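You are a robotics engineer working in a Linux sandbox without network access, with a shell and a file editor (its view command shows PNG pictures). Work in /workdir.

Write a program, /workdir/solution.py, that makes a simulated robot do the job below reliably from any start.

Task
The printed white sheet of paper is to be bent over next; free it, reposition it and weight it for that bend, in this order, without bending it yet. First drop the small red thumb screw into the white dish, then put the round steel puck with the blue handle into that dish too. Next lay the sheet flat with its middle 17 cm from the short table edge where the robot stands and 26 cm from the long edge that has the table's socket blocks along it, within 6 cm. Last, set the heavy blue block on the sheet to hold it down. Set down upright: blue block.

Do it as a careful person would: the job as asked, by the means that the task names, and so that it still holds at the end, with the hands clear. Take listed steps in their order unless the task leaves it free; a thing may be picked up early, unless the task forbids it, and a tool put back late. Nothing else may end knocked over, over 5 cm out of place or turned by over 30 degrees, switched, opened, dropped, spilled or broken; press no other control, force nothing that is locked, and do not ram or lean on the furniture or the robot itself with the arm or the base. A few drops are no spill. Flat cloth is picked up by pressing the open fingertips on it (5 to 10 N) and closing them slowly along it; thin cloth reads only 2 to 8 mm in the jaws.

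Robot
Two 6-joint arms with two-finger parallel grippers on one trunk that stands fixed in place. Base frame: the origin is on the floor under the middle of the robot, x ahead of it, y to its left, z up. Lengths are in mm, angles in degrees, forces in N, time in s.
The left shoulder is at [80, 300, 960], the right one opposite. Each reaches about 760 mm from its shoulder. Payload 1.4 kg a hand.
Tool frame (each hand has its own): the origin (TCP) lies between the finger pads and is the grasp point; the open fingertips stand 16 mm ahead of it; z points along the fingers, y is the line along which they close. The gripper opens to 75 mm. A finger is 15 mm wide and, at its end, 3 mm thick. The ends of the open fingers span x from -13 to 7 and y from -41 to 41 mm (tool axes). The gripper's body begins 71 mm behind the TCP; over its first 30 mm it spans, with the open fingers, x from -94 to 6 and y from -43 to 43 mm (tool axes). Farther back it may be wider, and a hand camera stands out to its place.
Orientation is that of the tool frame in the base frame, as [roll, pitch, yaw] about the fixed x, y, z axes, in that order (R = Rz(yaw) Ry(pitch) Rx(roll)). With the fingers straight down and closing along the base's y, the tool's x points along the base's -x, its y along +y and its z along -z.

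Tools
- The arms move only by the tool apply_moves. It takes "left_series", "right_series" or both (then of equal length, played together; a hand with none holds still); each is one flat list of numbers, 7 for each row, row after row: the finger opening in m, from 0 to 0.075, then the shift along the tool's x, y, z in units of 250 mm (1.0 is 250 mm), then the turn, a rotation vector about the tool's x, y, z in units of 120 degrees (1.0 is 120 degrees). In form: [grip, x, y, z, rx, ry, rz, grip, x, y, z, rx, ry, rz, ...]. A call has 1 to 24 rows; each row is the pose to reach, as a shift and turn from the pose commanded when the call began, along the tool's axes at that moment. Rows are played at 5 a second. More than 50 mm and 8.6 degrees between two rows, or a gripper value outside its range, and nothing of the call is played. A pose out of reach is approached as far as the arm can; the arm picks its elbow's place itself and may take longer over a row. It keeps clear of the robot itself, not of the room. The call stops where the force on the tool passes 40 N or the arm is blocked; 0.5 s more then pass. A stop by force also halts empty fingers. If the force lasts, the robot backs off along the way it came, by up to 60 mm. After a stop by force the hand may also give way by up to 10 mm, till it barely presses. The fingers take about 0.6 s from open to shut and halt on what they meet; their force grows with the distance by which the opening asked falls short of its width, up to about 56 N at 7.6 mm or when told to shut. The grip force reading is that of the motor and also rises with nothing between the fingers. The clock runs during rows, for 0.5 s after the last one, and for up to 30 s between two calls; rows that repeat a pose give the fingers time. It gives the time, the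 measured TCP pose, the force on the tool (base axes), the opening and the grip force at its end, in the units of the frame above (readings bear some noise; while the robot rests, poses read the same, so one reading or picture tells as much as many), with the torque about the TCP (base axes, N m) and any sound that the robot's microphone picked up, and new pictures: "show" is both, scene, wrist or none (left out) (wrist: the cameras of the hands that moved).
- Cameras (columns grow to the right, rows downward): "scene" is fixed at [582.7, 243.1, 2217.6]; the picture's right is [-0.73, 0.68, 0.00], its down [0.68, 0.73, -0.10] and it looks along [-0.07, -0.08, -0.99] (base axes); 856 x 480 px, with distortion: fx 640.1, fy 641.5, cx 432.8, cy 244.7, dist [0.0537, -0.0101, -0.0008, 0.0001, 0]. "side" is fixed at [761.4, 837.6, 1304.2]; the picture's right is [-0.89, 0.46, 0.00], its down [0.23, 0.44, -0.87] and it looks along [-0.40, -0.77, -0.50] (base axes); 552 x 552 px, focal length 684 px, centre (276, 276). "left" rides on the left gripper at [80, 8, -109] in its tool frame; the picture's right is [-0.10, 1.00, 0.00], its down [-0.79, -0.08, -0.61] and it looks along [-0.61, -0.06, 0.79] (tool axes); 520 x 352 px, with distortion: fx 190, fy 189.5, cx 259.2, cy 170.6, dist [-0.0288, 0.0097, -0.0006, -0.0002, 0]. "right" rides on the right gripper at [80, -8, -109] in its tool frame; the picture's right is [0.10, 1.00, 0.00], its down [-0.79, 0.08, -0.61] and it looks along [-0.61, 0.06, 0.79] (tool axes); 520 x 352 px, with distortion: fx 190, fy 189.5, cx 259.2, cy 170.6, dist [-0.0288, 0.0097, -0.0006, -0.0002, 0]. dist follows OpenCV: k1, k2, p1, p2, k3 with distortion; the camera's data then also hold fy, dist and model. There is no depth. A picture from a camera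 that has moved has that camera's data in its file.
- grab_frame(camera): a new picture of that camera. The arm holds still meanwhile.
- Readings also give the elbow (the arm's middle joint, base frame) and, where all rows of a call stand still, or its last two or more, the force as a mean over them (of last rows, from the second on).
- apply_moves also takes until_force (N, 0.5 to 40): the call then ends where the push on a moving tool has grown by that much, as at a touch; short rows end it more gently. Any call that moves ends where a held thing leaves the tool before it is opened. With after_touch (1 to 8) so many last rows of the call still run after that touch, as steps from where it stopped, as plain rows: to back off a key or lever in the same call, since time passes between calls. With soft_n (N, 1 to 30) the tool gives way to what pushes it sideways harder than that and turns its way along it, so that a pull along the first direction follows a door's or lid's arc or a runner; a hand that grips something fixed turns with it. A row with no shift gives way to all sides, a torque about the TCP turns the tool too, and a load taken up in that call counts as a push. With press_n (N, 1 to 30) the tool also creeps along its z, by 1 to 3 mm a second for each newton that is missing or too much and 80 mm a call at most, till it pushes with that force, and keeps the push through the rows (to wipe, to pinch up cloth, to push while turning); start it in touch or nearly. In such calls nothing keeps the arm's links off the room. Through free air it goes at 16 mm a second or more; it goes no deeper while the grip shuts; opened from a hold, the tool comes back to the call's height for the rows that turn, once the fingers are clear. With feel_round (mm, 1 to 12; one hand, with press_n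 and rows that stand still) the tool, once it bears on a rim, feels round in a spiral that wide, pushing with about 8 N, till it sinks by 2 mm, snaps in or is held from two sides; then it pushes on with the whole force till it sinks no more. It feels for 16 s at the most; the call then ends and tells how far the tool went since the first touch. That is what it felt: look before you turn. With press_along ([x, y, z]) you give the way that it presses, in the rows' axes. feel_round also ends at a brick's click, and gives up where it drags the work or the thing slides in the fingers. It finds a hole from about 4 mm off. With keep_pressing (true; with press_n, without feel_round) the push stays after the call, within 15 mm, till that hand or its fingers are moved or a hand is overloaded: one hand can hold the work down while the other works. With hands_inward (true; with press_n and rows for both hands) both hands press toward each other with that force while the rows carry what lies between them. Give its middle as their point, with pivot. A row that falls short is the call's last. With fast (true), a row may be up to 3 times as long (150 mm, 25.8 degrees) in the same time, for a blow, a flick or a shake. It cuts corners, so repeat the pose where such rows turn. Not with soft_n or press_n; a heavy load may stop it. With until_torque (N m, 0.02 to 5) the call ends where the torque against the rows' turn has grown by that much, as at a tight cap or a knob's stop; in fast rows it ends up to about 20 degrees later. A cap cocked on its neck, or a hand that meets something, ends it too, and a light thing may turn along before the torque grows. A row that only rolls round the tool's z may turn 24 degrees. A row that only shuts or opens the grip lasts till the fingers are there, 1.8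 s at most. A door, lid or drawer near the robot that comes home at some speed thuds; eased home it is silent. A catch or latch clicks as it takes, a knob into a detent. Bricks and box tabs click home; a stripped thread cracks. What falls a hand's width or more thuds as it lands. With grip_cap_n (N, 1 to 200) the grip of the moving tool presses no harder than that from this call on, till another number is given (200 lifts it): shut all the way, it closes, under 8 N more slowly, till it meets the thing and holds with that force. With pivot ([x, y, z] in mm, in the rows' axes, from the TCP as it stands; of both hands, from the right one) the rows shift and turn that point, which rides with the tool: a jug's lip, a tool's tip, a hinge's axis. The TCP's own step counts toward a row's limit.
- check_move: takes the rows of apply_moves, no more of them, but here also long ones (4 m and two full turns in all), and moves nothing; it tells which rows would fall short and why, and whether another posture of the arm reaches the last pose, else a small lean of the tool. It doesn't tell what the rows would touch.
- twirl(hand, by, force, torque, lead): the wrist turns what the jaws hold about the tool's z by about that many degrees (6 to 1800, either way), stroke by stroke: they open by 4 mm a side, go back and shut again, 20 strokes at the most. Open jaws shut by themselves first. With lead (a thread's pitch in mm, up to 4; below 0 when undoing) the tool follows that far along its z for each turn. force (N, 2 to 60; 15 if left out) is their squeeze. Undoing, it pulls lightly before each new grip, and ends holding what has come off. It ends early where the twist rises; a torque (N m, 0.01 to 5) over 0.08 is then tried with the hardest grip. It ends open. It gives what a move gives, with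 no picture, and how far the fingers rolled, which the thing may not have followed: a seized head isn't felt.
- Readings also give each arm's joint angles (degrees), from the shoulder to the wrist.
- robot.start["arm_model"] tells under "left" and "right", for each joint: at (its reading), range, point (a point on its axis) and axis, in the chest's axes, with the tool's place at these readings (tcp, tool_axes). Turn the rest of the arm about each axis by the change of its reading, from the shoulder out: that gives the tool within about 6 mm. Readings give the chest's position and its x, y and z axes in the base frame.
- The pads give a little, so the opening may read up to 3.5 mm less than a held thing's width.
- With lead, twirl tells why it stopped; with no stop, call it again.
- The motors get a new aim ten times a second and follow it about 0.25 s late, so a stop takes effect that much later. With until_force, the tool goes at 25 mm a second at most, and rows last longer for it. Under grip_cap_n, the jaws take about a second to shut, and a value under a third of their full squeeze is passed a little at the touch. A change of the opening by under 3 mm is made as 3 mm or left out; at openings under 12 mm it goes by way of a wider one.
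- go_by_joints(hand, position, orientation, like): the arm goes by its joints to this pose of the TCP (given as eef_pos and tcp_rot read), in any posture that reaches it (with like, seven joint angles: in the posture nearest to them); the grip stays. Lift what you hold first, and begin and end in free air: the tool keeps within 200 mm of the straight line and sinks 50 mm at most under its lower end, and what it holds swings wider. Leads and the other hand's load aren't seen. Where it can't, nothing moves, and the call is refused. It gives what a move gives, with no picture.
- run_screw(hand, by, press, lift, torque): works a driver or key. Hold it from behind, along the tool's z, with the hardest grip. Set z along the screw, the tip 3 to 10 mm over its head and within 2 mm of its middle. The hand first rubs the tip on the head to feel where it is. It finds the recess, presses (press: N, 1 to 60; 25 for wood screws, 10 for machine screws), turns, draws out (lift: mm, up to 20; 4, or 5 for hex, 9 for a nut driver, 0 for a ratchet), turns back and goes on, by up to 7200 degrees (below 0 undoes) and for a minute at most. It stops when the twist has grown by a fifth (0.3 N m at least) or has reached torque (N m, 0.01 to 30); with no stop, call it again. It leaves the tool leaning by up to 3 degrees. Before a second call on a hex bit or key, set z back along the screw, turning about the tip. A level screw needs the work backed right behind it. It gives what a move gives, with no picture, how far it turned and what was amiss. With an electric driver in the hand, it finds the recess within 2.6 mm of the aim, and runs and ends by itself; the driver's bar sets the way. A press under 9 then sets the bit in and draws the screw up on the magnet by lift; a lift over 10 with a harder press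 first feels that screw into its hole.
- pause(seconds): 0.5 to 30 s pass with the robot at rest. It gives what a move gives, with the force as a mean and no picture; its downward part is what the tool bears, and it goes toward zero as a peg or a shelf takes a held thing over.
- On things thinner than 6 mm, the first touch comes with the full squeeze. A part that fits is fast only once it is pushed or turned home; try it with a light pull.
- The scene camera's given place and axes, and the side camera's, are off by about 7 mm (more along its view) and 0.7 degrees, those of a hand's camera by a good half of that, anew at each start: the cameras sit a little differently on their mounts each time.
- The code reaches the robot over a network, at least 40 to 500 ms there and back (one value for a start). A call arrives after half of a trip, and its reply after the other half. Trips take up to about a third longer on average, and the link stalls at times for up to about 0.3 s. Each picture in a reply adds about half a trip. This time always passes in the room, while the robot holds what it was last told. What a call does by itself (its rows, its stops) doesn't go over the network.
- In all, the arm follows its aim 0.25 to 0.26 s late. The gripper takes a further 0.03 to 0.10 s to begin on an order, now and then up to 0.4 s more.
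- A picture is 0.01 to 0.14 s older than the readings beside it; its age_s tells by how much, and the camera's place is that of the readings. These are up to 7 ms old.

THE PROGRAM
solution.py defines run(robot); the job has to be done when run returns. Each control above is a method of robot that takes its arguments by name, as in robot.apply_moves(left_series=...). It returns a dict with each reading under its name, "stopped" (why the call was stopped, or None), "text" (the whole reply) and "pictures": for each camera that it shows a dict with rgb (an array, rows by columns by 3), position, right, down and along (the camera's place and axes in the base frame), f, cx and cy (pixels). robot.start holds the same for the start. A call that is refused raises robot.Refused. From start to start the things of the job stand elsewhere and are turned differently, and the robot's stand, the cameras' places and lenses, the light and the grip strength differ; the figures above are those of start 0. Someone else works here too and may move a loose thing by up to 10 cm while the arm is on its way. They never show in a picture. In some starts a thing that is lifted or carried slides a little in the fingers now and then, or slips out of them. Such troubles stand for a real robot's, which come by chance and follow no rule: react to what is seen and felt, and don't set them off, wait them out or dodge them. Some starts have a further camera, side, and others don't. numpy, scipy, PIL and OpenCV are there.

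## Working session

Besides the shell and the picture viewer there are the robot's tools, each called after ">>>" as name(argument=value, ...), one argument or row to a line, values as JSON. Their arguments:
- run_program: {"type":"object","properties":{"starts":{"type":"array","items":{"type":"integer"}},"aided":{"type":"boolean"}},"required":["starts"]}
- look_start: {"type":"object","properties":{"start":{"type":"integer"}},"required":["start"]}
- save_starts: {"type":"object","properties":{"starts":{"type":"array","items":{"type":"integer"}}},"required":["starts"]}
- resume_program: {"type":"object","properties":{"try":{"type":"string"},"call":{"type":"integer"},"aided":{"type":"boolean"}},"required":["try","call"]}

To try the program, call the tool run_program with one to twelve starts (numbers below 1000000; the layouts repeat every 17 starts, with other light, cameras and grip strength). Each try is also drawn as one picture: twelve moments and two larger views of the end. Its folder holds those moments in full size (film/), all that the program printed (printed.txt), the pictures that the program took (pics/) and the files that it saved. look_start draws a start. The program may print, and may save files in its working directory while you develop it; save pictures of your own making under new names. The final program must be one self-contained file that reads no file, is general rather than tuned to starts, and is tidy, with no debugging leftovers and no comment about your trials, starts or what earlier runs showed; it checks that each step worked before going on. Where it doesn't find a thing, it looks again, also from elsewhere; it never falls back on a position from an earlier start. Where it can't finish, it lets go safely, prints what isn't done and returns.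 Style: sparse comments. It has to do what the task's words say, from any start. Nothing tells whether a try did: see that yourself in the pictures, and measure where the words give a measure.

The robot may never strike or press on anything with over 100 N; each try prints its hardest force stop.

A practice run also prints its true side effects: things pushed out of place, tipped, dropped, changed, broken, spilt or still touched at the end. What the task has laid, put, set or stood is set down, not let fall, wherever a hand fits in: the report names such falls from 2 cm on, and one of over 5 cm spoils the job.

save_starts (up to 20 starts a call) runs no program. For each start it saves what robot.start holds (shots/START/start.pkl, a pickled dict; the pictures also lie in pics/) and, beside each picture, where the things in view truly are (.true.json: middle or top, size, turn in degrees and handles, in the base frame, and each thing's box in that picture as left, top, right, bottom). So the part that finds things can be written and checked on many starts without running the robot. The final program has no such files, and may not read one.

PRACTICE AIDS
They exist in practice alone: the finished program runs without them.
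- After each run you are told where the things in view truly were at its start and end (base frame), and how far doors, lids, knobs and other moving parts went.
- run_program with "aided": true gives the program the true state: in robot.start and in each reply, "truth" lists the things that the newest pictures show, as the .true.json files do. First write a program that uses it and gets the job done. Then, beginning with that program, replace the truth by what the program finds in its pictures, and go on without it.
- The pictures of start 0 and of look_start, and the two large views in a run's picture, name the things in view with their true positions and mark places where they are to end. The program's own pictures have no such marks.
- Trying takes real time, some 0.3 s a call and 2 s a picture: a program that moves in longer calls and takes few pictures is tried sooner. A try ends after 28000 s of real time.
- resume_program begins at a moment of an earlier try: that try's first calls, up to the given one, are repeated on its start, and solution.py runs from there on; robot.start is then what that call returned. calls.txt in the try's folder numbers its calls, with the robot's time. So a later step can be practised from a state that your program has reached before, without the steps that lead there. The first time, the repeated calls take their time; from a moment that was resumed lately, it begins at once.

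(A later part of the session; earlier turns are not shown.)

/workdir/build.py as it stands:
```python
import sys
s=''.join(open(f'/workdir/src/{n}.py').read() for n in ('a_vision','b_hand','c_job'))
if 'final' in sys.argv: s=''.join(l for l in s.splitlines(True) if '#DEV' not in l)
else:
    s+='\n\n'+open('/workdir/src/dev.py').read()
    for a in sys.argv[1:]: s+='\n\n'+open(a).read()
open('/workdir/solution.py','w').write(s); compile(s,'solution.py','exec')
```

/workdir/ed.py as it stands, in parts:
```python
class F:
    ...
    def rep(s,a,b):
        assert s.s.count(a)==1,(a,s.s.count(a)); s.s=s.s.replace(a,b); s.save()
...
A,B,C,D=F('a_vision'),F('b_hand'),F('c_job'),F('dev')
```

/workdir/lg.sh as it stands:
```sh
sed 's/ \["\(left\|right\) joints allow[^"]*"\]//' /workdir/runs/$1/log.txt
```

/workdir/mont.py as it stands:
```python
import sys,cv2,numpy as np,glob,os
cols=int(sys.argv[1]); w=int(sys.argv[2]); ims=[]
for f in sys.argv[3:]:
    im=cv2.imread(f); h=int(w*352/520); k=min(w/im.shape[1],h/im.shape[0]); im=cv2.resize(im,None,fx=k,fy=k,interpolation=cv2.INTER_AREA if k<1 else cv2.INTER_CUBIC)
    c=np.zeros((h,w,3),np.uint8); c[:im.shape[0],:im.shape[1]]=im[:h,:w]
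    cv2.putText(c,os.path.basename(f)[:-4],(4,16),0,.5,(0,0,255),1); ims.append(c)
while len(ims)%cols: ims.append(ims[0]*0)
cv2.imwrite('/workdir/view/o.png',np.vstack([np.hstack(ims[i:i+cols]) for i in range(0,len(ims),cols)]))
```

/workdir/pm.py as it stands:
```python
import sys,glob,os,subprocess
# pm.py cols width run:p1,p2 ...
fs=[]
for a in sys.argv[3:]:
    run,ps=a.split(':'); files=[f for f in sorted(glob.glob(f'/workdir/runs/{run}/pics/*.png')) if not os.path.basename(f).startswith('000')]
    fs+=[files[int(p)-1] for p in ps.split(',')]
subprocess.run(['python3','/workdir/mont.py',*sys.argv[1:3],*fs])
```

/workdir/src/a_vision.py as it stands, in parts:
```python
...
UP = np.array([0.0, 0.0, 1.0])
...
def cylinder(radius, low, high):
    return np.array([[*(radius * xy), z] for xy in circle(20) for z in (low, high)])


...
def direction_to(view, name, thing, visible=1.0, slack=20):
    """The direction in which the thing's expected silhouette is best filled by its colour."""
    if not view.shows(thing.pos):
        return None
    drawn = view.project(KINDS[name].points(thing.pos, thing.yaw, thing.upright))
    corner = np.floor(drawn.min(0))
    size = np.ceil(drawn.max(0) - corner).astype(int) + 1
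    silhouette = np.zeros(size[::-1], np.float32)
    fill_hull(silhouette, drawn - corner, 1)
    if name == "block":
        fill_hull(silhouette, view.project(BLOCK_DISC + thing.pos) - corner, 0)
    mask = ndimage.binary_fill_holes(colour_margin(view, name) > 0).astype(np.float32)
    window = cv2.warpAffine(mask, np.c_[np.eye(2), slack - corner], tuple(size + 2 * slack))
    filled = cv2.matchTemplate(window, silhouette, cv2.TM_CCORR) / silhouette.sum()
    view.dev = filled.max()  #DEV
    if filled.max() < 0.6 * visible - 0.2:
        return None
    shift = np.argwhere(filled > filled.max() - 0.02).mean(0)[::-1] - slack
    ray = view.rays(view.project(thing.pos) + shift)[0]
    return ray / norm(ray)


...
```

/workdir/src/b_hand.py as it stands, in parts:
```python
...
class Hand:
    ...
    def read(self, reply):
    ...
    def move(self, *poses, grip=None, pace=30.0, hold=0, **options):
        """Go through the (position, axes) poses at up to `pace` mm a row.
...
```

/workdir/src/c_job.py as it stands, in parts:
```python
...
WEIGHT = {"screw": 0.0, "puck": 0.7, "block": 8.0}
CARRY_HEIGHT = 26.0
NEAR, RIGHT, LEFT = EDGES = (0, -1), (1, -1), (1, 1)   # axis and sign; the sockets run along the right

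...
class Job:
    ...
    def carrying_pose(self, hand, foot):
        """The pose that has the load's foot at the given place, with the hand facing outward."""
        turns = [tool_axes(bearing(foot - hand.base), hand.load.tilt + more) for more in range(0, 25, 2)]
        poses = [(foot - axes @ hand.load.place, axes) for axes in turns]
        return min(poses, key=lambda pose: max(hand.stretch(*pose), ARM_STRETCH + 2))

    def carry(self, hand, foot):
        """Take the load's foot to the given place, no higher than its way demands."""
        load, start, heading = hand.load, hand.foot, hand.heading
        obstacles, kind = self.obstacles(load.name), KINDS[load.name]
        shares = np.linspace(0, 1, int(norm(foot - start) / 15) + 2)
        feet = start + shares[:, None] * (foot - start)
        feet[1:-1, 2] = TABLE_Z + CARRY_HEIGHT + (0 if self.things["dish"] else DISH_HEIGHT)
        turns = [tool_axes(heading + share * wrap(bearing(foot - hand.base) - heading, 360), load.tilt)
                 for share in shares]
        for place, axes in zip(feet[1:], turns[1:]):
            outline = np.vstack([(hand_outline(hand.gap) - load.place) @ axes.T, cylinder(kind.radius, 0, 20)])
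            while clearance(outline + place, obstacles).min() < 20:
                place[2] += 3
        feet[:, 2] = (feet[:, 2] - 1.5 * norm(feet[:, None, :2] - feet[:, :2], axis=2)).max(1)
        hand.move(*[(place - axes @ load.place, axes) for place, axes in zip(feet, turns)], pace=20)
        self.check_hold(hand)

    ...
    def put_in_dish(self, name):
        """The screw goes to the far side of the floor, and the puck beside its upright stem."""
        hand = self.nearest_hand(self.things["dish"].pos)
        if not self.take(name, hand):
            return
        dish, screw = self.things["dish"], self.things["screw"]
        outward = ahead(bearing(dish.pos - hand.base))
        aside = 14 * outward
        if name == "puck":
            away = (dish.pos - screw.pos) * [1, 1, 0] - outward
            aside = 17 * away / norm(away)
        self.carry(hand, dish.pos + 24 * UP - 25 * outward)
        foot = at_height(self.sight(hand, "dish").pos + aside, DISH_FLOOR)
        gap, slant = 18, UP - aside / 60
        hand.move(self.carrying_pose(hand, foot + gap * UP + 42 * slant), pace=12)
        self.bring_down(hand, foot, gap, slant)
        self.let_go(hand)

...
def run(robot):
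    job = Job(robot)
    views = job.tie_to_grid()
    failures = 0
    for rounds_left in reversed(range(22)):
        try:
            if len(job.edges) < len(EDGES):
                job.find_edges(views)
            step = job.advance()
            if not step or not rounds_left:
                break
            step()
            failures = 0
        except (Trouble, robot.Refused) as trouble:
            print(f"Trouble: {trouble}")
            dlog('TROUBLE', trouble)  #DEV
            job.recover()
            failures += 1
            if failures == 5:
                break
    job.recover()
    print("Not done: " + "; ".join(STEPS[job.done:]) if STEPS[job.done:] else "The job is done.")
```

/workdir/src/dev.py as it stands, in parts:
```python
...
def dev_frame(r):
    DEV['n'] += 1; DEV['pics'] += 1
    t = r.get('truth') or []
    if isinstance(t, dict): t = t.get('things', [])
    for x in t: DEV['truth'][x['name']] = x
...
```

```bash
cd /workdir && ./lg.sh 013_start11 | sed -n '120,182p' | cut -c1-220; ls runs/013_start11; cat runs/013_start11/printed.txt
```

```text
   p24 steer (176, 200) [-1.8 1.8 -2.1] [1. -0.4 1.8] fill 0.81 vis 1.00
   rise 7 miss [-1.8 0.8 -1.] plan -34 24 0
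72 l t129 dp [4.4 -2. -5.4] pos [523.4 -17.8 836.1] lag [1.5 2.7 14.3] 0.1 tilt 24.5 Fz -0.3 g 50.0 el 58
   rise 0 miss [0.8 1.3 0.8] plan -34 24 0
73 l t132 dp [0. 0. 0.] pos [524.9 -18.3 836.] lag [1.5 -0.4 0.1] 0.3 tilt 24.9 Fz 0.3 g 20.8 el 58
74 l t134 dp [8.5 -6.3 16.5] pos [530.8 -22.9 840.2] lag [-1.4 1.6 -11.4] 1.3 tilt 26.4 Fz -1.7 g 20.8 el 58
75 l t136 dp [-5.8 4.5 21.8] pos [523.6 -17.5 853.3] lag [-2.3 2. -21.1] 2.0 tilt 24.2 Fz -3.5 g 20.8 el 55
76 l t137 dp [1.4 -0.8 8.6] pos [525.8 -18.9 863.2] lag [-1.5 1.5 -19.6] 2.0 tilt 24.9 Fz -2.5 g 20.8 el 53
77 l t140 dp [16.8 355.8 47.8] pos [531.3 55.8 867.4] lag [-11.9 -276.8 -62.7] 29.8 tilt 25.8 Fz -0.1 g 0.0 el 73 stopped in row 6 (left hand): the held thing left the tool; the commanded pose is now the measured one ['s
TROUBLE the left arm stopped: stopped in row 6 (left hand): the held thing left the tool; the commanded pose is now the measured one
   AT RELEASE puck [535.6 53.9 831.5] err [-4.4 45.9] z [800. 850.] tilt 0
79 l t142 dp [0. 0. 0.] pos [531.3 55.9 867.4] lag [0. 0.1 0.] 0.0 tilt 25.8 Fz -1.2 g 16.0 el 73
80 l t145 dp [-7.9 3.7 73.] pos [522.2 61.1 930.5] lag [-0.7 1.1 -10.4] 1.0 tilt 24.8 Fz -2.0 g 16.0 el 63
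81 l t149 dp [-243.7 499.2 9.5] pos [283.2 525.5 953.5] lag [0.2 -0.1 9.] 0.4 tilt 16.9 Fz -1.3 g 16.0 el 108
82 l t151 dp [-11.6 39.7 -15.2] pos [280.1 554.5 940.6] lag [-0.5 -3.2 -0.6] 0.6 tilt 14.4 Fz -1.3 g 16.0 el 104
83 SCENE p26 292
   88.943756 sheet [574.7 106.8 800.] yaw 4 err [-0.3 0.8] z 0 tilt None
   [88.3 42.2] dish [571.1 337.8 851.] err [1.1 -1.2] z [800. 852.] tilt 0
   screw [585.8 342.5 809.5] IN err [-0.2 0.5] z [804. 832.] tilt 0
   puck [540.3 8. 830.5] mis 0.3 err [0.3 -0.] z [800. 850.] tilt 0
   block [669.7 287.7 822.] yaw 84 mis 0.6 err [0.7 0.7] z [800. 855.] tilt 0 -95.0
PICK puck left -31.27784288129688 24 0.3
84 l t158 dp [218.4 -522.9 -13.6] pos [492. 72.2 927.9] lag [-0.9 -0.4 5.9] 1.2 tilt 24.9 Fz -2.9 g 75.0 el 79
85 look p27 (97, 246) OK err [4. 12.5 -16.8 5.8 5.5 1.7] innov [0.8 0.7 0.1 0.3 -0.2 0.2] m 7
   puck [540.9 7.9 830.5] mis 0.2 err [0.9 -0.1] z [800. 850.] tilt 0
   rise 92 miss [-20.2 -30.8 10.3] plan -31 24 0
86 l t161 dp [21.7 -49. -43.] pos [517.2 26.3 884.6] lag [1.5 1. 4.8] 0.4 tilt 23.6 Fz -1.3 g 50.0 el 67
   p28 steer (130, 158) [-5.1 2.5 -2.1] [0.5 -0.4 0.8] fill 0.91 vis 1.00
   rise 50 miss [-4.3 -2.7 -0.] plan -31 24 0
88 l t164 dp [13.8 -11.6 -26.3] pos [524.7 17.3 857.7] lag [-0.2 1.8 5.7] 0.4 tilt 23.7 Fz -0.8 g 50.0 el 64
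   p29 steer (151, 183) [-2.2 1.6 -1.3] [0.6 -0.4 1.] fill 0.87 vis 1.00
   rise 22 miss [-3.3 0.1 1.9] plan -31 24 0
90 l t166 dp [9.7 -5.8 -15.5] pos [533. 12.3 841.7] lag [-0.1 1.6 5.6] 0.3 tilt 24.1 Fz -1.2 g 50.0 el 62
   p30 steer (172, 200) [-1.6 0.8 -1.8] [0.7 -0.4 1.3] fill 0.80 vis 1.00
   rise 7 miss [-0.9 0.5 -0.5] plan -31 24 0
92 l t168 dp [3.8 -1.8 -6.2] pos [535.8 11.1 834.6] lag [-0.1 1.7 5.1] 0.3 tilt 24.0 Fz -0.7 g 50.0 el 61
   rise 0 miss [-0.3 -0.1 -0.4] plan -31 24 0
93 l t171 dp [0. 0. 0.] pos [536.1 10.8 834.9] lag [0.3 -0.3 0.4] 0.2 tilt 24.1 Fz -0.1 g 20.8 el 61
94 l t172 dp [8.7 -5.7 15.9] pos [541.6 6.4 839.7] lag [-3.1 1.3 -9.9] 1.4 tilt 25.6 Fz -0.4 g 20.8 el 60
95 l t174 dp [-5.5 4.4 21.2] pos [534.9 10.7 851.6] lag [-3.9 0.7 -20.1] 1.8 tilt 23.7 Fz -2.6 g 20.8 el 58
96 l t175 dp [1.2 0.1 9.3] pos [539. 8.5 866.3] lag [-1. -1.4 -14.3] 1.2 tilt 24.7 Fz -2.1 g 20.6 el 55
97 l t180 dp [0.5 327.3 43.6] pos [533.9 315.2 910.5] lag [-3. -6.5 -14.2] 1.6 tilt 23.8 Fz -0.9 g 20.5 el 85
98 look p31 (57, 205) OK err [-0.7 -4.7 -16.3 1.7 7.4 1.2] innov [5.9 -5.9 2.1 -0.4 -0.6 -0.5] m 7
   [0.3 -0.] dish NONE [578.0, 364.0, 826.0]
   [75.6 30.7] dish [579.9 365.7 851.] err [1.9 1.7] z [800. 852.] tilt 0
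99 l t183 dp [28.9 54.6 -13.6] pos [569.9 362. 908.3] lag [-2.3 -4.6 -4.3] 0.2 tilt 25.4 Fz -2.3 g 20.5 el 75
100 l t185 dp [-5.9 -0.1 -29.4] pos [565.2 363.3 884.3] lag [-1. -3.1 0.7] 0.5 tilt 24.4 Fz 0.8 g 20.5 el 79
101 l t187 dp [-7.2 -3.2 -27.4] pos [566.7 362. 872.3] lag [7.1 -1.4 16.9] 2.3 tilt 26.2 Fz 8.2 g 20.5 el 83
102 l t188 dp [0. 0. -5.] pos [567. 362.2 871.7] lag [7.4 -1.2 21.4] 2.4 tilt 26.3 Fz 8.3 g 20.5 el 83
103 l t189 dp [-0.1 -0.1 -5.] pos [567.1 362.4 871.] lag [7.7 -0.9 25.8] 2.7 tilt 26.5 Fz 10.9 g 20.5 el 84
104 l t191 dp [-0.2 -0.2 -5.] pos [568.2 362.5 870.5] lag [8.7 -0.6 30.4] 3.4 tilt 26.9 Fz 10.5 g 20.5 el 84
105 l t192 dp [-0.7 -0.2 -5.] pos [568.9 362.8 870.1] lag [10.2 -0. 35.2] 4.2 tilt 27.0 Fz 11.5 g 20.5 el 84
106 l t194 dp [10.2 0. 35.2] pos [569.3 361.7 874.1] lag [0.3 -1.1 4.1] 0.4 tilt 27.4 Fz 3.0 g 20.5 el 84
   AT RELEASE puck [576.9 362.6 839.5] err [4.9 -3.4] z [812. 864.] tilt 2
108 l t196 dp [0. 0. 0.] pos [569.1 362. 873.6] lag [0.1 -0.8 3.6] 0.4 tilt 27.4 Fz 1.4 g 36.5 el 84
109 l t199 dp [-9.1 -1.1 72.8] pos [558.7 361. 927.7] lag [-0.5 -0.7 -15.9] 1.1 tilt 25.9 Fz -2.7 g 36.5 el 76
110 l t202 dp [-280.2 199.2 12.3] pos [289.6 540.9 956.7] lag [3.5 -1.3 11.6] 0.1 tilt 15.9 Fz 2.7 g 36.5 el 103
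111 SCENE p33 289
   89.47761 sheet [577.7 107. 800.] yaw 4 err [1.7 0.] z 0 tilt None
   [79.4 41.1] dish [582. 368.6 851.] err [1. 0.6] z [800. 852.] tilt 0
   screw [601.3 367.1 809.5] IN err [3.3 0.1] z [804. 832.] tilt 1
   puck [566.4 367.4 834.5] IN err [-1.6 2.4] z [802. 866.] tilt 19
   block [669.8 287.7 822.] yaw 84 mis 0.7 err [0.8 0.7] z [800. 855.] tilt 0 -95.0
calls.txt
film
film.png
log.txt
pics
printed.txt
solution.py
views.pkl
Trouble: the right arm stopped: stopped in row 10 (right hand): the held thing left the tool; the commanded pose is now the measured one
Trouble: the left arm stopped: stopped in row 6 (left hand): the held thing left the tool; the commanded pose is now the measured one
The job is done.
```

```bash
cd /workdir && cat > sl.py <<'E'
import sys,glob,re,numpy as np
for pre in sys.argv[1:]:
  for R in sorted(glob.glob(f'/workdir/runs/{pre}*'),key=lambda r:int(r.split('start')[-1])):
    L=open(R+'/log.txt').read()
    vec=lambda s:np.array(s.split(),float)
    print(R.split('/')[-1],'slips',L.count('TROUBLE the left arm stopped')+L.count('TROUBLE the right arm stopped')+L.count('not in the fingers'),' '.join(f'{n[0]}:{vec(p)[2]-vec(z)[0]:.0f}/{np.linalg.norm(vec(e)):.0f}' for n,p,e,z in re.findall(r'AT RELEASE (\w+) \[(.*?)\].*err \[(.*?)\] z \[(.*?)\] tilt',L)))
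E
python3 sl.py 009 010 011 013; python3 pm.py 2 640 013_start11:31,32 013_start28:19,20
```

```text
009_start4 slips 0 s:0/3 p:1/0 b:-1/11 b:-0/3
009_start5 slips 0 s:-1/1 p:0/7 p:-1/3 b:-1/6 b:-2/1
010_start0 slips 0 s:0/2 p:-1/4
010_start1 slips 0 s:-1/2 p:-3/1 b:2/2 b:-0/2
010_start2 slips 0 s:-1/3 p:-2/2 b:2/4 b:-2/3
010_start3 slips 0 s:-1/1 p:-4/3 b:2/3 b:-1/3
010_start6 slips 0 s:-1/2 p:-1/3 b:0/2 b:-1/3
010_start7 slips 0 s:-1/2 p:6/3 b:-1/4 b:-0/1
010_start8 slips 0 s:-0/3 p:-1/3 b:3/4 b:0/3
010_start9 slips 0 s:-0/5 p:5/5 b:8/2 b:0/2
010_start10 slips 0 s:2/3 p:-2/8 p:0/1 b:-0/4 b:1/3
010_start11 slips 0 s:2/3
010_start12 slips 0 s:-0/2 p:-0/3 b:-6/7
010_start13 slips 0 s:-1/5 p:-3/4 b:2/6 b:-2/1
011_start0 slips 0 s:-0/1 p:-2/0 b:-1/5 b:-2/3
011_start11 slips 3 s:0/3 p:39/10 p:0/13 p:0/8 p:-2/10
011_start14 slips 0 s:-1/0 p:-0/3 b:-1/3 b:-1/2
011_start15 slips 0 s:-3/1 p:-1/1 b:1/6 b:-1/2
011_start16 slips 0 s:-1/3 p:24/13 b:-0/5 b:0/2
011_start17 slips 0 s:0/2 p:-3/0 b:-2/9 b:-2/3
011_start18 slips 0 s:-2/2 p:0/5 b:2/6 b:-0/2
011_start19 slips 0 s:-0/3 p:-3/3 b:2/4 b:-2/2
011_start20 slips 0 s:-1/2 p:-2/2 b:2/2 b:-1/1
011_start21 slips 0 s:0/3 p:0/5 b:-2/12 b:-1/4
011_start22 slips 0 s:-0/1 p:1/4 p:-1/2 b:3/6 b:3/1
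011_start23 slips 0 s:-1/4 p:-2/5 b:0/5 b:-1/4
013_start11 slips 2 s:-2/3 p:44/23 p:32/46 p:28/6 b:-1/13 b:-0/3
013_start16 slips 1 s:-0/3 s:-1/1 p:-2/2 p:35/36 p:-2/2
013_start24 slips 0 s:-1/1 p:-2/2 b:-1/3 b:-1/2
013_start25 slips 4 s:-1/2 p:-1/1 b:71/57 b:55/27 b:78/32 b:68/58 b:2/3 b:-0/2
013_start26 slips 1 s:-1/2 p:5/3 b:92/34 b:1/5 b:1/2
013_start27 slips 0 s:-0/1 p:-2/10 p:-0/2 b:0/4 b:-3/3
013_start28 slips 0 s:-2/4 p:2/4 p:-4/1 b:-1/14 b:-1/5
013_start29 slips 0 s:0/2 p:-3/3 b:0/3
013_start30 slips 0 s:0/5 p:27/2 p:-0/3 b:4/5 b:-1/6
013_start31 slips 0 s:-0/1 p:-3/2 b:-1/3 b:-1/2
013_start32 slips 0 s:-0/2 p:-2/2 b:1/6 b:-1/3
013_start33 slips 0 s:-2/3 p:-1/3 p:0/3 b:1/5 b:-2/4
```

View /workdir/view/o.png

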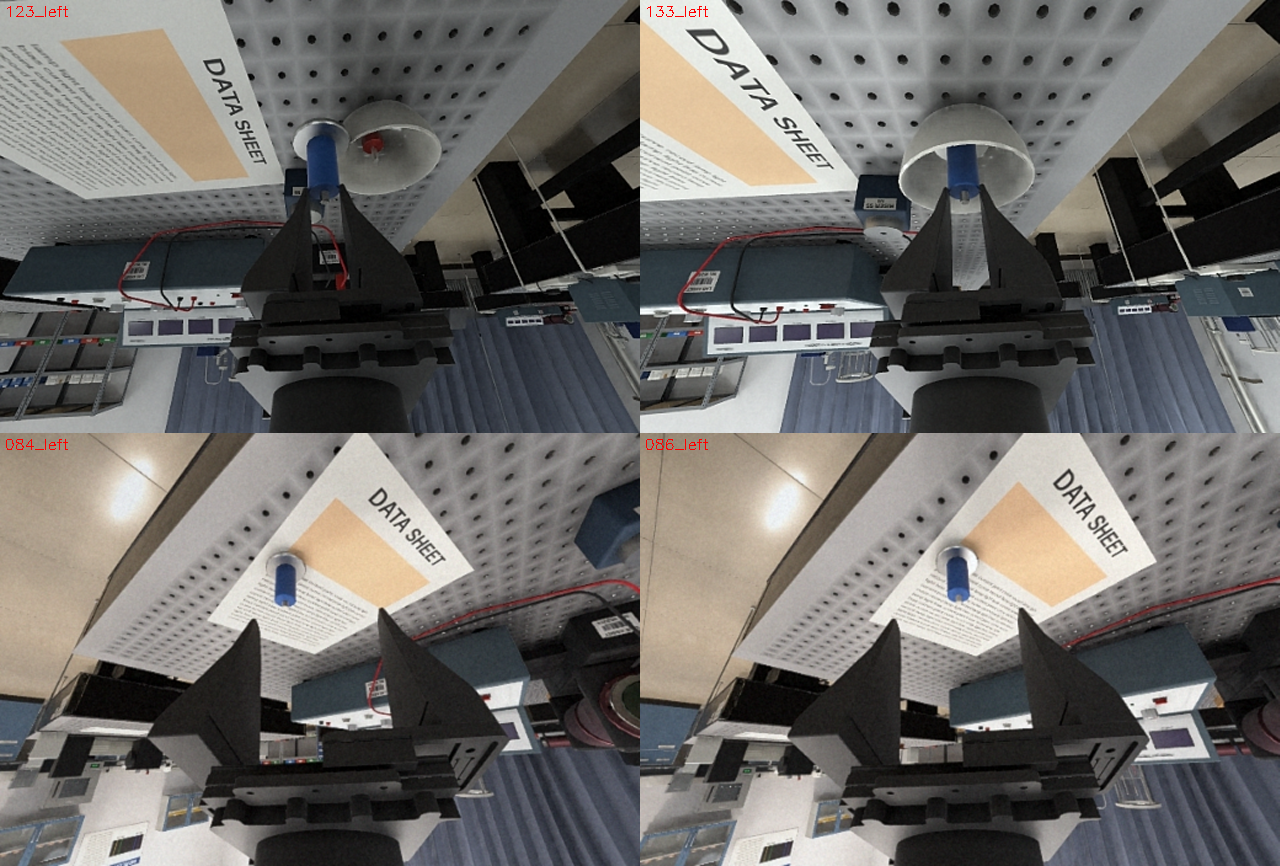

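```bash
cd /workdir && cat ed.py && python3 - <<'E'
from ed import *
A.rep("if filled.max() < 0.6 * visible - 0.2:","if filled.max() < 0.4 * max(2 * visible - 1, 0) ** 2:")
C.rep("CARRY_HEIGHT = 26.0\n","CARRY_HEIGHT = 28.0\nSLIDE = 20.0   # how far a load may sink in the fingers\n")
C.rep("cylinder(kind.radius, 0, 20)])","cylinder(kind.radius, -SLIDE, 20)])")
C.rep("self.carry(hand, dish.pos + 24 * UP - 25 * outward)","self.carry(hand, dish.pos + (20 + SLIDE) * UP - 25 * outward)")
C.rep("""        hand.move(self.carrying_pose(hand, foot + gap * UP + 42 * slant), pace=12)
""","""        for rise in (66, 42):
            hand.move(self.carrying_pose(hand, foot + gap * UP + rise * slant), pace=12)
""")
C.rep("reversed(range(22))","reversed(range(30))")
C.rep("failures == 5","failures == 8")
E
python3 build.py; grep -n "grab_frame.*scene\|scene" runs/013_start16/calls.txt | head -20; ./lg.sh 013_start29 | grep -B6 -A8 TROUBLE | cut -c1-200
```

```text
class F:
    def __init__(s,n): s.p=f'/workdir/src/{n}.py'; s.s=open(s.p).read()
    def rep(s,a,b):
        assert s.s.count(a)==1,(a,s.s.count(a)); s.s=s.s.replace(a,b); s.save()
    def between(s,a,b,new):
        i=s.s.index(a); j=s.s.index(b,i) if b else len(s.s); s.s=s.s[:i]+new+s.s[j:]; s.save()
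    def save(s): open(s.p,'w').write(s.s)
A,B,C,D=F('a_vision'),F('b_hand'),F('c_job'),F('dev')
   block [496.4 204.1 822.] yaw 160 mis 0.7 err [-0.6 -0.9] z [800. 855.] tilt 0 -20.0
PICK block left -19.566328089298885 24 7.16020594830934
84 l t151 dp [169.4 -335.4 -28.1] pos [447.3 228.2 920.4] lag [-1. 1.2 8.5] 0.7 tilt 23.0 Fz -0.5 g 74.9 el 100
85 look p21 (130, 220) OK err [-2.3 0.4 1.1 0.1 0.2 3.2] innov [-0.7 1. 1. 0. -0. 0.2] m 4
   block NONE [470.0, 115.0, 827.0]
   block NONE [470.0, 115.0, 827.0]
TROUBLE the block is no longer where it was
86 l t155 dp [-168. 331.3 18.6] pos [282.9 554.6 939.3] lag [4.1 -4.6 -0.7] 0.8 tilt 15.8 Fz -2.4 g 74.9 el 102
87 SCENE p22 375
   82.7683 sheet [542. -187.2 800.] yaw 14 err [0. -1.2] z 0 tilt None
   [79. 29.9] dish [504.9 335.7 851.] err [-1.1 -1.3] z [800. 852.] tilt 0
   screw [523.4 337.8 809.5] IN err [1.4 -1.2] z [804. 832.] tilt 0
   puck [494.2 335.1 834.5] IN err [1.2 -0.9] z [811. 861.] tilt 1
   block [469.6 113.5 822.] yaw 159 mis 0.9 err [-0.4 -1.5] z [800. 855.] tilt 0 -21.0
PICK block right 68.91290839808039 32 4.93708149732935
```

```bash
cd /workdir && sed -n '150,160p' runs/013_start16/calls.txt | cut -c1-150
```

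```text
150 245.0 s apply_moves
151 246.7 s apply_moves
152 248.7 s apply_moves
153 250.1 s apply_moves
154 252.0 s apply_moves
155 255.8 s apply_moves
156 256.0 s grab_frame
157 262.3 s apply_moves
158 262.6 s grab_frame
159 264.8 s apply_moves
160 265.0 s grab_frame
```

>>> resume_program(
  try="013_start16",
  call=155,
  aided=true,
)

```text
start 16: the program crashed; ended at 256 s after 0 calls; force stops 0; side effects: none; picture: runs/014_start16/film.png
truly, at the start (base frame, mm): thumb screw middle [542.0, 95.0, 814.0], turned 149.0 degrees; porcelain dish middle [522.0, 242.0, 826.0], turned -171.0 degrees; polishing puck middle [661.0, 3.0, 825.0], turned 99.0 degrees; data sheet middle [550.0, 0.0, 800.0], its own corners [[478.0, -167.0, 800.0], [684.0, -123.0, 800.0], [622.0, 167.0, 801.0], [416.0, 123.0, 800.0]], 100% lying open; riser block middle [670.0, 297.0, 827.0], turned 91.0 degrees
truly, at the end (base frame, mm): thumb screw middle [590.0, 308.0, 818.0], turned 165.0 degrees; porcelain dish middle [573.0, 308.0, 826.0], turned -173.0 degrees; polishing puck middle [560.0, 307.0, 836.0], turned 136.0 degrees; data sheet middle [552.0, -194.0, 800.0], its own corners [[484.0, -362.0, 800.0], [688.0, -315.0, 800.0], [621.0, -25.0, 800.0], [417.0, -73.0, 800.0]], 100% lying open; riser block middle [670.0, 297.0, 827.0], turned 91.0 degrees
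truly, parts that move: first detector console power switch turns from -7 (shut) to 7 (open) degrees: -7 at the start, -7 to -7 on the way, -7 at the end; first detector console store button slides from 0 (shut) to 3 (open) mm: -0 at the start, -0 to -0 on the way, -0 at the end; first detector console lamp knob turns from 0 (shut) to 220 (open) degrees: 0 at the start, 0 to 0 on the way, 0 at the end; first detector console clear button slides from 0 (shut) to 3 (open) mm: -0 at the start, -0 to -0 on the way, -0 at the end; first detector console bias knob turns from 0 (shut) to 165 (open) degrees: 0 at the start, 0 to 0 on the way, 0 at the end
Traceback (most recent call last):
  File "solution.py", line 1192, in run
    job = Job(robot)
  File "solution.py", line 774, in __init__
    self.left, self.right = self.hands = Hand(robot, "left"), Hand(robot, "right")
                                         ~~~~^^^^^^^^^^^^^^^
  File "solution.py", line 516, in __init__
    view = View(robot.start["pictures"][side])
                ~~~~~~~~~~~~~~~~~~~~~~~^^^^^^
KeyError: 'left'
```

```bash
cd /workdir && cat >> src/dev.py <<'E'
_run = run
def run(robot):
    if 'left' not in robot.start.get('pictures', {}) or 'right' not in robot.start['pictures']:
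        for side, y in (('left', 300), ('right', -300)):
            robot.apply_moves(**{side + '_series': [0.075, 0, 0, 0, 0, 0, 0]})
            robot.go_by_joints(hand=side, position=[395, y, 900], orientation=[180, 0, 180])
        pics = {}
        for side in ('left', 'right'):
            r = robot.grab_frame(camera=side); pics.update(r['pictures']); dev_frame(r)
        robot.start.update(r); robot.start['pictures'] = pics
    _run(robot)
E
python3 build.py
```

```text
(no output)
```

>>> resume_program(
  try="013_start16",
  call=155,
  aided=true,
)

```text
start 16: the program ran to its end; ended at 483 s after 171 calls; force stops 0; side effects: none; picture: runs/015_start16/film.png
truly, at the start (base frame, mm): thumb screw middle [542.0, 95.0, 814.0], turned 149.0 degrees; porcelain dish middle [522.0, 242.0, 826.0], turned -171.0 degrees; polishing puck middle [661.0, 3.0, 825.0], turned 99.0 degrees; data sheet middle [550.0, 0.0, 800.0], its own corners [[478.0, -167.0, 800.0], [684.0, -123.0, 800.0], [622.0, 167.0, 801.0], [416.0, 123.0, 800.0]], 100% lying open; riser block middle [670.0, 297.0, 827.0], turned 91.0 degrees
truly, at the end (base frame, mm): thumb screw middle [590.0, 308.0, 818.0], turned 165.0 degrees; porcelain dish middle [573.0, 308.0, 826.0], turned -173.0 degrees; polishing puck middle [560.0, 307.0, 836.0], turned 136.0 degrees; data sheet middle [552.0, -194.0, 800.0], its own corners [[484.0, -362.0, 800.0], [688.0, -315.0, 800.0], [621.0, -25.0, 800.0], [417.0, -73.0, 800.0]], 100% lying open; riser block middle [670.0, 297.0, 827.0], turned 91.0 degrees
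truly, parts that move: first detector console clear button slides from 0 (shut) to 3 (open) mm: -0 at the start, -0 to -0 on the way, -0 at the end; first detector console store button slides from 0 (shut) to 3 (open) mm: -0 at the start, -0 to -0 on the way, -0 at the end; first detector console power switch turns from -7 (shut) to 7 (open) degrees: -7 at the start, -7 to -7 on the way, -7 at the end
Trouble: row 3 steps farther than a row can; nothing moved
Trouble: the table's edges were not seen
Trouble: the table's edges were not seen
Trouble: the table's edges were not seen
Trouble: the table's edges were not seen
Trouble: the table's edges were not seen
Trouble: the table's edges were not seen
Trouble: the table's edges were not seen
Not done: drop the thumb screw into the dish; put the puck into the dish; lay the sheet in its place; set the block upright on the sheet
```

```bash
cd /workdir && ./lg.sh 015_start16 | head -50 | cut -c1-220; head -12 runs/015_start16/calls.txt; ls runs/015_start16/pics | head
```

```text
grid [-8.6 6.7]
2 look p2 (120, 149) OK err [-2. 2.4 1.5 0. 0.2 -1.4] innov [-2. 2.4 1.5 0. 0.2 -1.4] m 0
2 look p2 (61, 138) OK err [2. -2.4 -2.3 0.8 -1. 2.4] innov [2. -2.4 -2.3 0.8 -1. 2.4] m 0
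3 r t264 dp [161.5 157.9 -4.3] pos [366.5 -78. 902.7] lag [-74.7 324.3 -42.5] 53.7 tilt 8.7 Fz -0.6 g 75.0 el 74
4 look p3 (0, 32) no err [-3.1 -1.2 -2.1 1.6 0.3 2.1] innov [0. 0. 0. 0. 0. 0.] m 0
5 l t267 dp [168.3 -157.1 -3.4] pos [375.6 97.7 903.8] lag [-70.1 -306.1 -41.3] 51.0 tilt 7.7 Fz -0.5 g 74.6 el 72
6 look p4 (17, 39) no err [-2.6 2.7 1.6 -0.2 0.1 -1.3] innov [0. 0. 0. 0. 0. 0.] m 0
edge (0, -1) [373.4 373.4]
edge (1, -1) [-448.3]
edge (1, 1) [512.7]
7 r t270 dp [-137. -227.5 42.3] pos [470.9 -321.8 914.] lag [164.5 307.5 -72.7] 55.1 tilt 12.1 Fz -0.3 g 75.0 el 72
8 look p5 (11, 145) no err [-0.9 -0.7 -2.9 1.5 0. 2.2] innov [0. 0. 0. 0. 0. 0.] m 0
9 l t273 dp [-117.3 216.8 41.2] pos [473. 309.2 914.2] lag [144.4 -311.1 -72.1] 53.5 tilt 12.5 Fz 0.5 g 74.8 el 75
10 look p6 (5, 130) no err [-2.4 2.4 1.5 -0. 0.3 -1.4] innov [0. 0. 0. 0. 0. 0.] m 0
edge (0, -1) [373.4 373.4]
edge (1, -1) [-448.3]
edge (1, 1) [512.7]
TROUBLE row 3 steps farther than a row can; nothing moved
11 l t277 dp [-194.5 251.2 25.8] pos [275.4 557.3 942.5] lag [-3.5 -3.1 2.5] 0.8 tilt 15.4 Fz -2.0 g 74.8 el 102
12 r t280 dp [-192.5 -238.7 26.] pos [277.9 -560. 938.7] lag [-3.4 2.3 -1.8] 0.6 tilt 15.0 Fz -1.4 g 75.0 el 102
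13 r t282 dp [170.9 156.5 4.1] pos [447.7 -405.1 949.2] lag [-0.8 -3.2 2.4] 1.7 tilt 13.0 Fz -3.5 g 75.0 el 77
14 look p7 (6, 59) no err [-1.7 1.4 -0.2 1. -0.3 1.9] innov [0. 0. 0. 0. 0. 0.] m 0
15 l t285 dp [170.2 -154.1 3.9] pos [449.6 407.1 946.3] lag [-1. 3.1 3.8] 1.6 tilt 12.7 Fz -2.8 g 74.8 el 77
16 look p8 (0, 106) no err [-0.5 0.1 0.2 0. 0.1 -1.2] innov [0. 0. 0. 0. 0. 0.] m 0
edge (0, -1) [373.4 373.4]
edge (1, -1) [-448.3]
edge (1, 1) [512.7]
17 r t287 dp [10.1 70.3 -4.2] pos [457.6 -333.8 944.6] lag [-0.3 -2.4 2.] 1.3 tilt 11.6 Fz -3.2 g 75.0 el 77
18 look p9 (6, 87) no err [-2.4 1.6 -0.2 1.1 -0.1 1.9] innov [0. 0. 0. 0. 0. 0.] m 0
19 l t289 dp [8.2 -72.4 -1.3] pos [458.2 334. 944.3] lag [-0.5 2.3 3.] 1.3 tilt 11.8 Fz -0.1 g 74.8 el 78
20 look p10 (0, 103) no err [-0.6 0.2 0.2 0. 0.1 -1.2] innov [0. 0. 0. 0. 0. 0.] m 0
edge (0, -1) [373.4 373.4]
edge (1, -1) [-448.3]
edge (1, 1) [512.7]
21 r t291 dp [-62.7 -25.3 0.4] pos [396.3 -357.4 940.9] lag [0.8 -0.5 -2.1] 0.6 tilt 11.0 Fz 0.5 g 75.0 el 95
22 look p11 (0, 43) no err [-2.1 1.4 -0.2 1.1 -0.2 1.9] innov [0. 0. 0. 0. 0. 0.] m 0
23 l t293 dp [-63.3 25.1 0.7] pos [396.3 357. 942.2] lag [0.8 0.1 0.2] 0.3 tilt 11.1 Fz 1.1 g 74.8 el 96
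24 look p12 (0, 71) no err [-0.5 0.3 0.2 -0. 0.1 -1.2] innov [0. 0. 0. 0. 0. 0.] m 0
edge (0, -1) [373.4 373.4]
edge (1, -1) [-448.3]
edge (1, 1) [512.7]
25 r t295 dp [-21.1 -69.8 4.1] pos [375.5 -427.4 945.1] lag [0.2 -0.4 -2.] 0.6 tilt 12.3 Fz 0.9 g 75.0 el 96
26 look p13 (0, 27) no err [-1.3 1.1 -0.2 1. -0.5 1.9] innov [0. 0. 0. 0. 0. 0.] m 0
27 l t297 dp [-21.1 70.2 2.8] pos [374.2 427.6 944.6] lag [-0.3 0.6 -0.2] 0.6 tilt 12.2 Fz -0.7 g 74.8 el 97
28 look p14 (6, 66) no err [-0.4 0.2 0.2 -0. 0.1 -1.2] innov [0. 0. 0. 0. 0. 0.] m 0
edge (0, -1) [373.4 373.4]
edge (1, -1) [-448.3]
edge (1, 1) [512.7]
29 r t299 dp [112.6 164.7 -0.1] pos [486.1 -265.1 950.3] lag [0. -3.5 3.3] 1.4 tilt 12.7 Fz -3.1 g 75.0 el 66
30 look p15 (4, 118) no err [-3.1 1.7 -0.2 1.1 0. 1.9] innov [0. 0. 0. 0. 0. 0.] m 0
1 2.4 s apply_moves
2 2.5 s grab_frame
3 4.8 s apply_moves
4 4.9 s grab_frame
5 7.3 s apply_moves
6 9.6 s apply_moves
7 9.7 s grab_frame
8 17.4 s apply_moves
9 17.5 s grab_frame
10 19.6 s apply_moves
11 19.7 s grab_frame
12 21.6 s apply_moves
192_left.json
192_left.png
193_right.json
193_right.png
195_right.json
195_right.png
198_left.json
198_left.png
200_right.json
200_right.png
```

```bash
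cd /workdir && python3 - <<'E'
from ed import *
D.rep("            robot.go_by_joints(hand=side, position=[395, y, 900], orientation=[180, 0, 180])\n","            robot.go_by_joints(hand=side, position=[395, y, 900], orientation=[180, 0, 180])\n        robot.start.update(robot.pause(seconds=1))\n")
D.rep("robot.start.update(r); robot","robot")
E
python3 build.py
```

```text
(no output)
```

>>> resume_program(
  try="013_start16",
  call=155,
  aided=true,
)

```text
start 16: the program ran to its end; ended at 369 s after 70 calls; force stops 0; side effects: none; picture: runs/016_start16/film.png
truly, at the start (base frame, mm): thumb screw middle [542.0, 95.0, 814.0], turned 149.0 degrees; porcelain dish middle [522.0, 242.0, 826.0], turned -171.0 degrees; polishing puck middle [661.0, 3.0, 825.0], turned 99.0 degrees; data sheet middle [550.0, 0.0, 800.0], its own corners [[478.0, -167.0, 800.0], [684.0, -123.0, 800.0], [622.0, 167.0, 801.0], [416.0, 123.0, 800.0]], 100% lying open; riser block middle [670.0, 297.0, 827.0], turned 91.0 degrees
truly, at the end (base frame, mm): thumb screw middle [590.0, 308.0, 818.0], turned 165.0 degrees; porcelain dish middle [573.0, 308.0, 826.0], turned -173.0 degrees; polishing puck middle [560.0, 307.0, 836.0], turned 136.0 degrees; data sheet middle [553.0, -194.0, 800.0], its own corners [[484.0, -362.0, 800.0], [688.0, -315.0, 800.0], [622.0, -25.0, 800.0], [417.0, -73.0, 800.0]], 100% lying open; riser block middle [553.0, -193.0, 828.0], turned 12.0 degrees
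truly, parts that move: first detector console power switch turns from -7 (shut) to 7 (open) degrees: -7 at the start, -7 to -7 on the way, -7 at the end; first detector console lamp knob turns from 0 (shut) to 220 (open) degrees: 0 at the start, 0 to 0 on the way, 0 at the end; first detector console store button slides from 0 (shut) to 3 (open) mm: -0 at the start, -0 to -0 on the way, -0 at the end; first detector console clear button slides from 0 (shut) to 3 (open) mm: -0 at the start, -0 to -0 on the way, -0 at the end; first detector console bias knob turns from 0 (shut) to 165 (open) degrees: 0 at the start, 0 to 0 on the way, 0 at the end
The job is done.
```

```bash
cd /workdir && ./lg.sh 016_start16 | awk '/PICK block/{f=1} f' | head -34 | cut -c1-200
```

```text
PICK block left -6.411239861369317 36 51.40724771254662
10 l t281 dp [320.6 -254.3 -19.2] pos [599.1 310.1 920.8] lag [0.5 4. 0.5] 0.7 tilt 36.6 Fz 1.4 g 74.8 el 73
11 look p6 (82, 169) OK err [-0.3 -0.6 -0.8 0.9 0.6 -0.8] innov [-0.9 0.9 0.9 0.3 0.3 0.3] m 4
   rise 92 miss [-5. -5.5 5.8] plan -6 36 51
12 l t283 dp [35.8 -9.4 -43.7] pos [632.5 302. 877.] lag [-0.9 4.4 -0.6] 0.7 tilt 35.9 Fz -0.4 g 74.8 el 64
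   p7 steer (80, 109) [0. 1.7 0.1] [-0. -0. -0.] fill 0.13 vis 0.54
   rise 50 miss [-1.9 -1.9 0.2] plan -6 36 51
14 l t285 dp [20.7 -4.2 -27.1] pos [653.7 299.4 851.] lag [-0.5 4.4 0.4] 0.7 tilt 35.9 Fz 0.1 g 74.8 el 57
   p8 steer (48, 98) [0.2 -0. -0.4] [0. -0. 0.] fill 0.03 vis 0.50
   rise 22 miss [0.9 -0. 0.2] plan -6 36 51
16 l t287 dp [9.7 -1.1 -15.6] pos [663.2 297.8 834.6] lag [-0.9 3.9 -0.1] 1.1 tilt 35.8 Fz -0.4 g 74.8 el 53
   p9 steer (15, 88) [0. 0. 0.] [0. 0. 0.] fill 0.03 vis 0.17
   rise 7 miss [-0.5 0.5 -0.2] plan -6 36 51
18 l t288 dp [5.2 -0.1 -6.6] pos [666.7 297.1 827.3] lag [-2.6 3.2 -0.8] 1.2 tilt 35.8 Fz 0.6 g 74.8 el 52
   rise 0 miss [-1.7 0.8 0.3] plan -6 36 51
19 l t290 dp [0. 0. 0.] pos [667.9 297. 827.6] lag [1.2 -0.1 0.3] 0.8 tilt 36.1 Fz 0.1 g 51.0 el 52
20 l t293 dp [44.2 -0.9 69.4] pos [677.8 296.3 830.7] lag [-33.2 0.1 -65.9] 12.1 tilt 37.4 Fz -8.6 g 50.4 el 48
21 l t294 dp [-9.8 0.7 24.8] pos [667.4 296.6 835.1] lag [-33.7 -0.4 -86.5] 13.7 tilt 34.5 Fz -11.8 g 50.3 el 46
22 l t296 dp [0.5 0.4 20.5] pos [668.7 298.1 847.5] lag [-32.9 0.7 -94.5] 14.7 tilt 35.1 Fz -12.1 g 50.3 el 45
23 l t297 dp [-0.8 -1.2 8.1] pos [669.3 296.6 856.9] lag [-31.5 0.4 -93.1] 14.6 tilt 36.2 Fz -11.5 g 50.3 el 47
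24 l t303 dp [-205.9 -298.5 -1.4] pos [467.5 18.9 878.6] lag [-27.7 19.9 -69.9] 13.5 tilt 37.2 Fz -11.0 g 49.9 el 96
25 l t304 dp [-3.5 -5. 0.] pos [465. 15.8 878.1] lag [-26.6 21.8 -70.4] 13.5 tilt 37.2 Fz -9.8 g 49.9 el 97
26 l t305 dp [0.7 -4.8 -18.5] pos [464.1 11.3 876.1] lag [-28.2 22.1 -53.9] 11.9 tilt 37.7 Fz -7.3 g 49.9 el 97
27 l t307 dp [1.8 -0.1 -38.5] pos [463.5 12.9 839.1] lag [-30.5 23.8 -52.5] 11.9 tilt 36.2 Fz -7.2 g 49.9 el 99
28 l t308 dp [0. 0. -5.] pos [464.8 11.7 836.4] lag [-29.2 22.6 -50.2] 11.6 tilt 36.5 Fz -7.7 g 49.9 el 99
29 l t309 dp [-0.6 0.6 -5.] pos [465.7 10.9 835.6] lag [-27.8 21.1 -46.] 10.8 tilt 37.0 Fz -4.1 g 49.9 el 99
30 l t310 dp [-1. 1.1 -5.] pos [465.6 10.8 835.3] lag [-26.8 20. -41.2] 10.0 tilt 37.0 Fz -4.4 g 49.9 el 99
31 l t311 dp [-1. 1.1 -5.] pos [465.8 11.1 835.1] lag [-25.6 19.3 -36.5] 9.2 tilt 37.0 Fz -3.5 g 49.9 el 99
32 l t313 dp [-25.6 19.3 -36.5] pos [465.3 12.2 833.3] lag [-0.4 1. -1.8] 0.8 tilt 36.2 Fz -1.2 g 49.9 el 99
   AT RELEASE block [468.1 10.1 805.7] yaw 0 err [1.1 -0.9] z [800. 857.] tilt 2 54.0
34 l t316 dp [0. 0. 0.] pos [465.2 12.2 833.4] lag [-0.5 1. -1.7] 0.8 tilt 36.2 Fz -0.4 g 74.9 el 99
35 l t318 dp [-9.6 6.9 71.1] pos [456.7 18.7 893.8] lag [0.5 0.7 -12.3] 1.3 tilt 35.7 Fz -3.5 g 74.9 el 95
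36 l t322 dp [-178.2 541.7 46.2] pos [285.5 554.5 953.8] lag [7.5 -3.3 13.4] 0.9 tilt 17.0 Fz -2.1 g 74.9 el 101
37 SCENE p11 442
```

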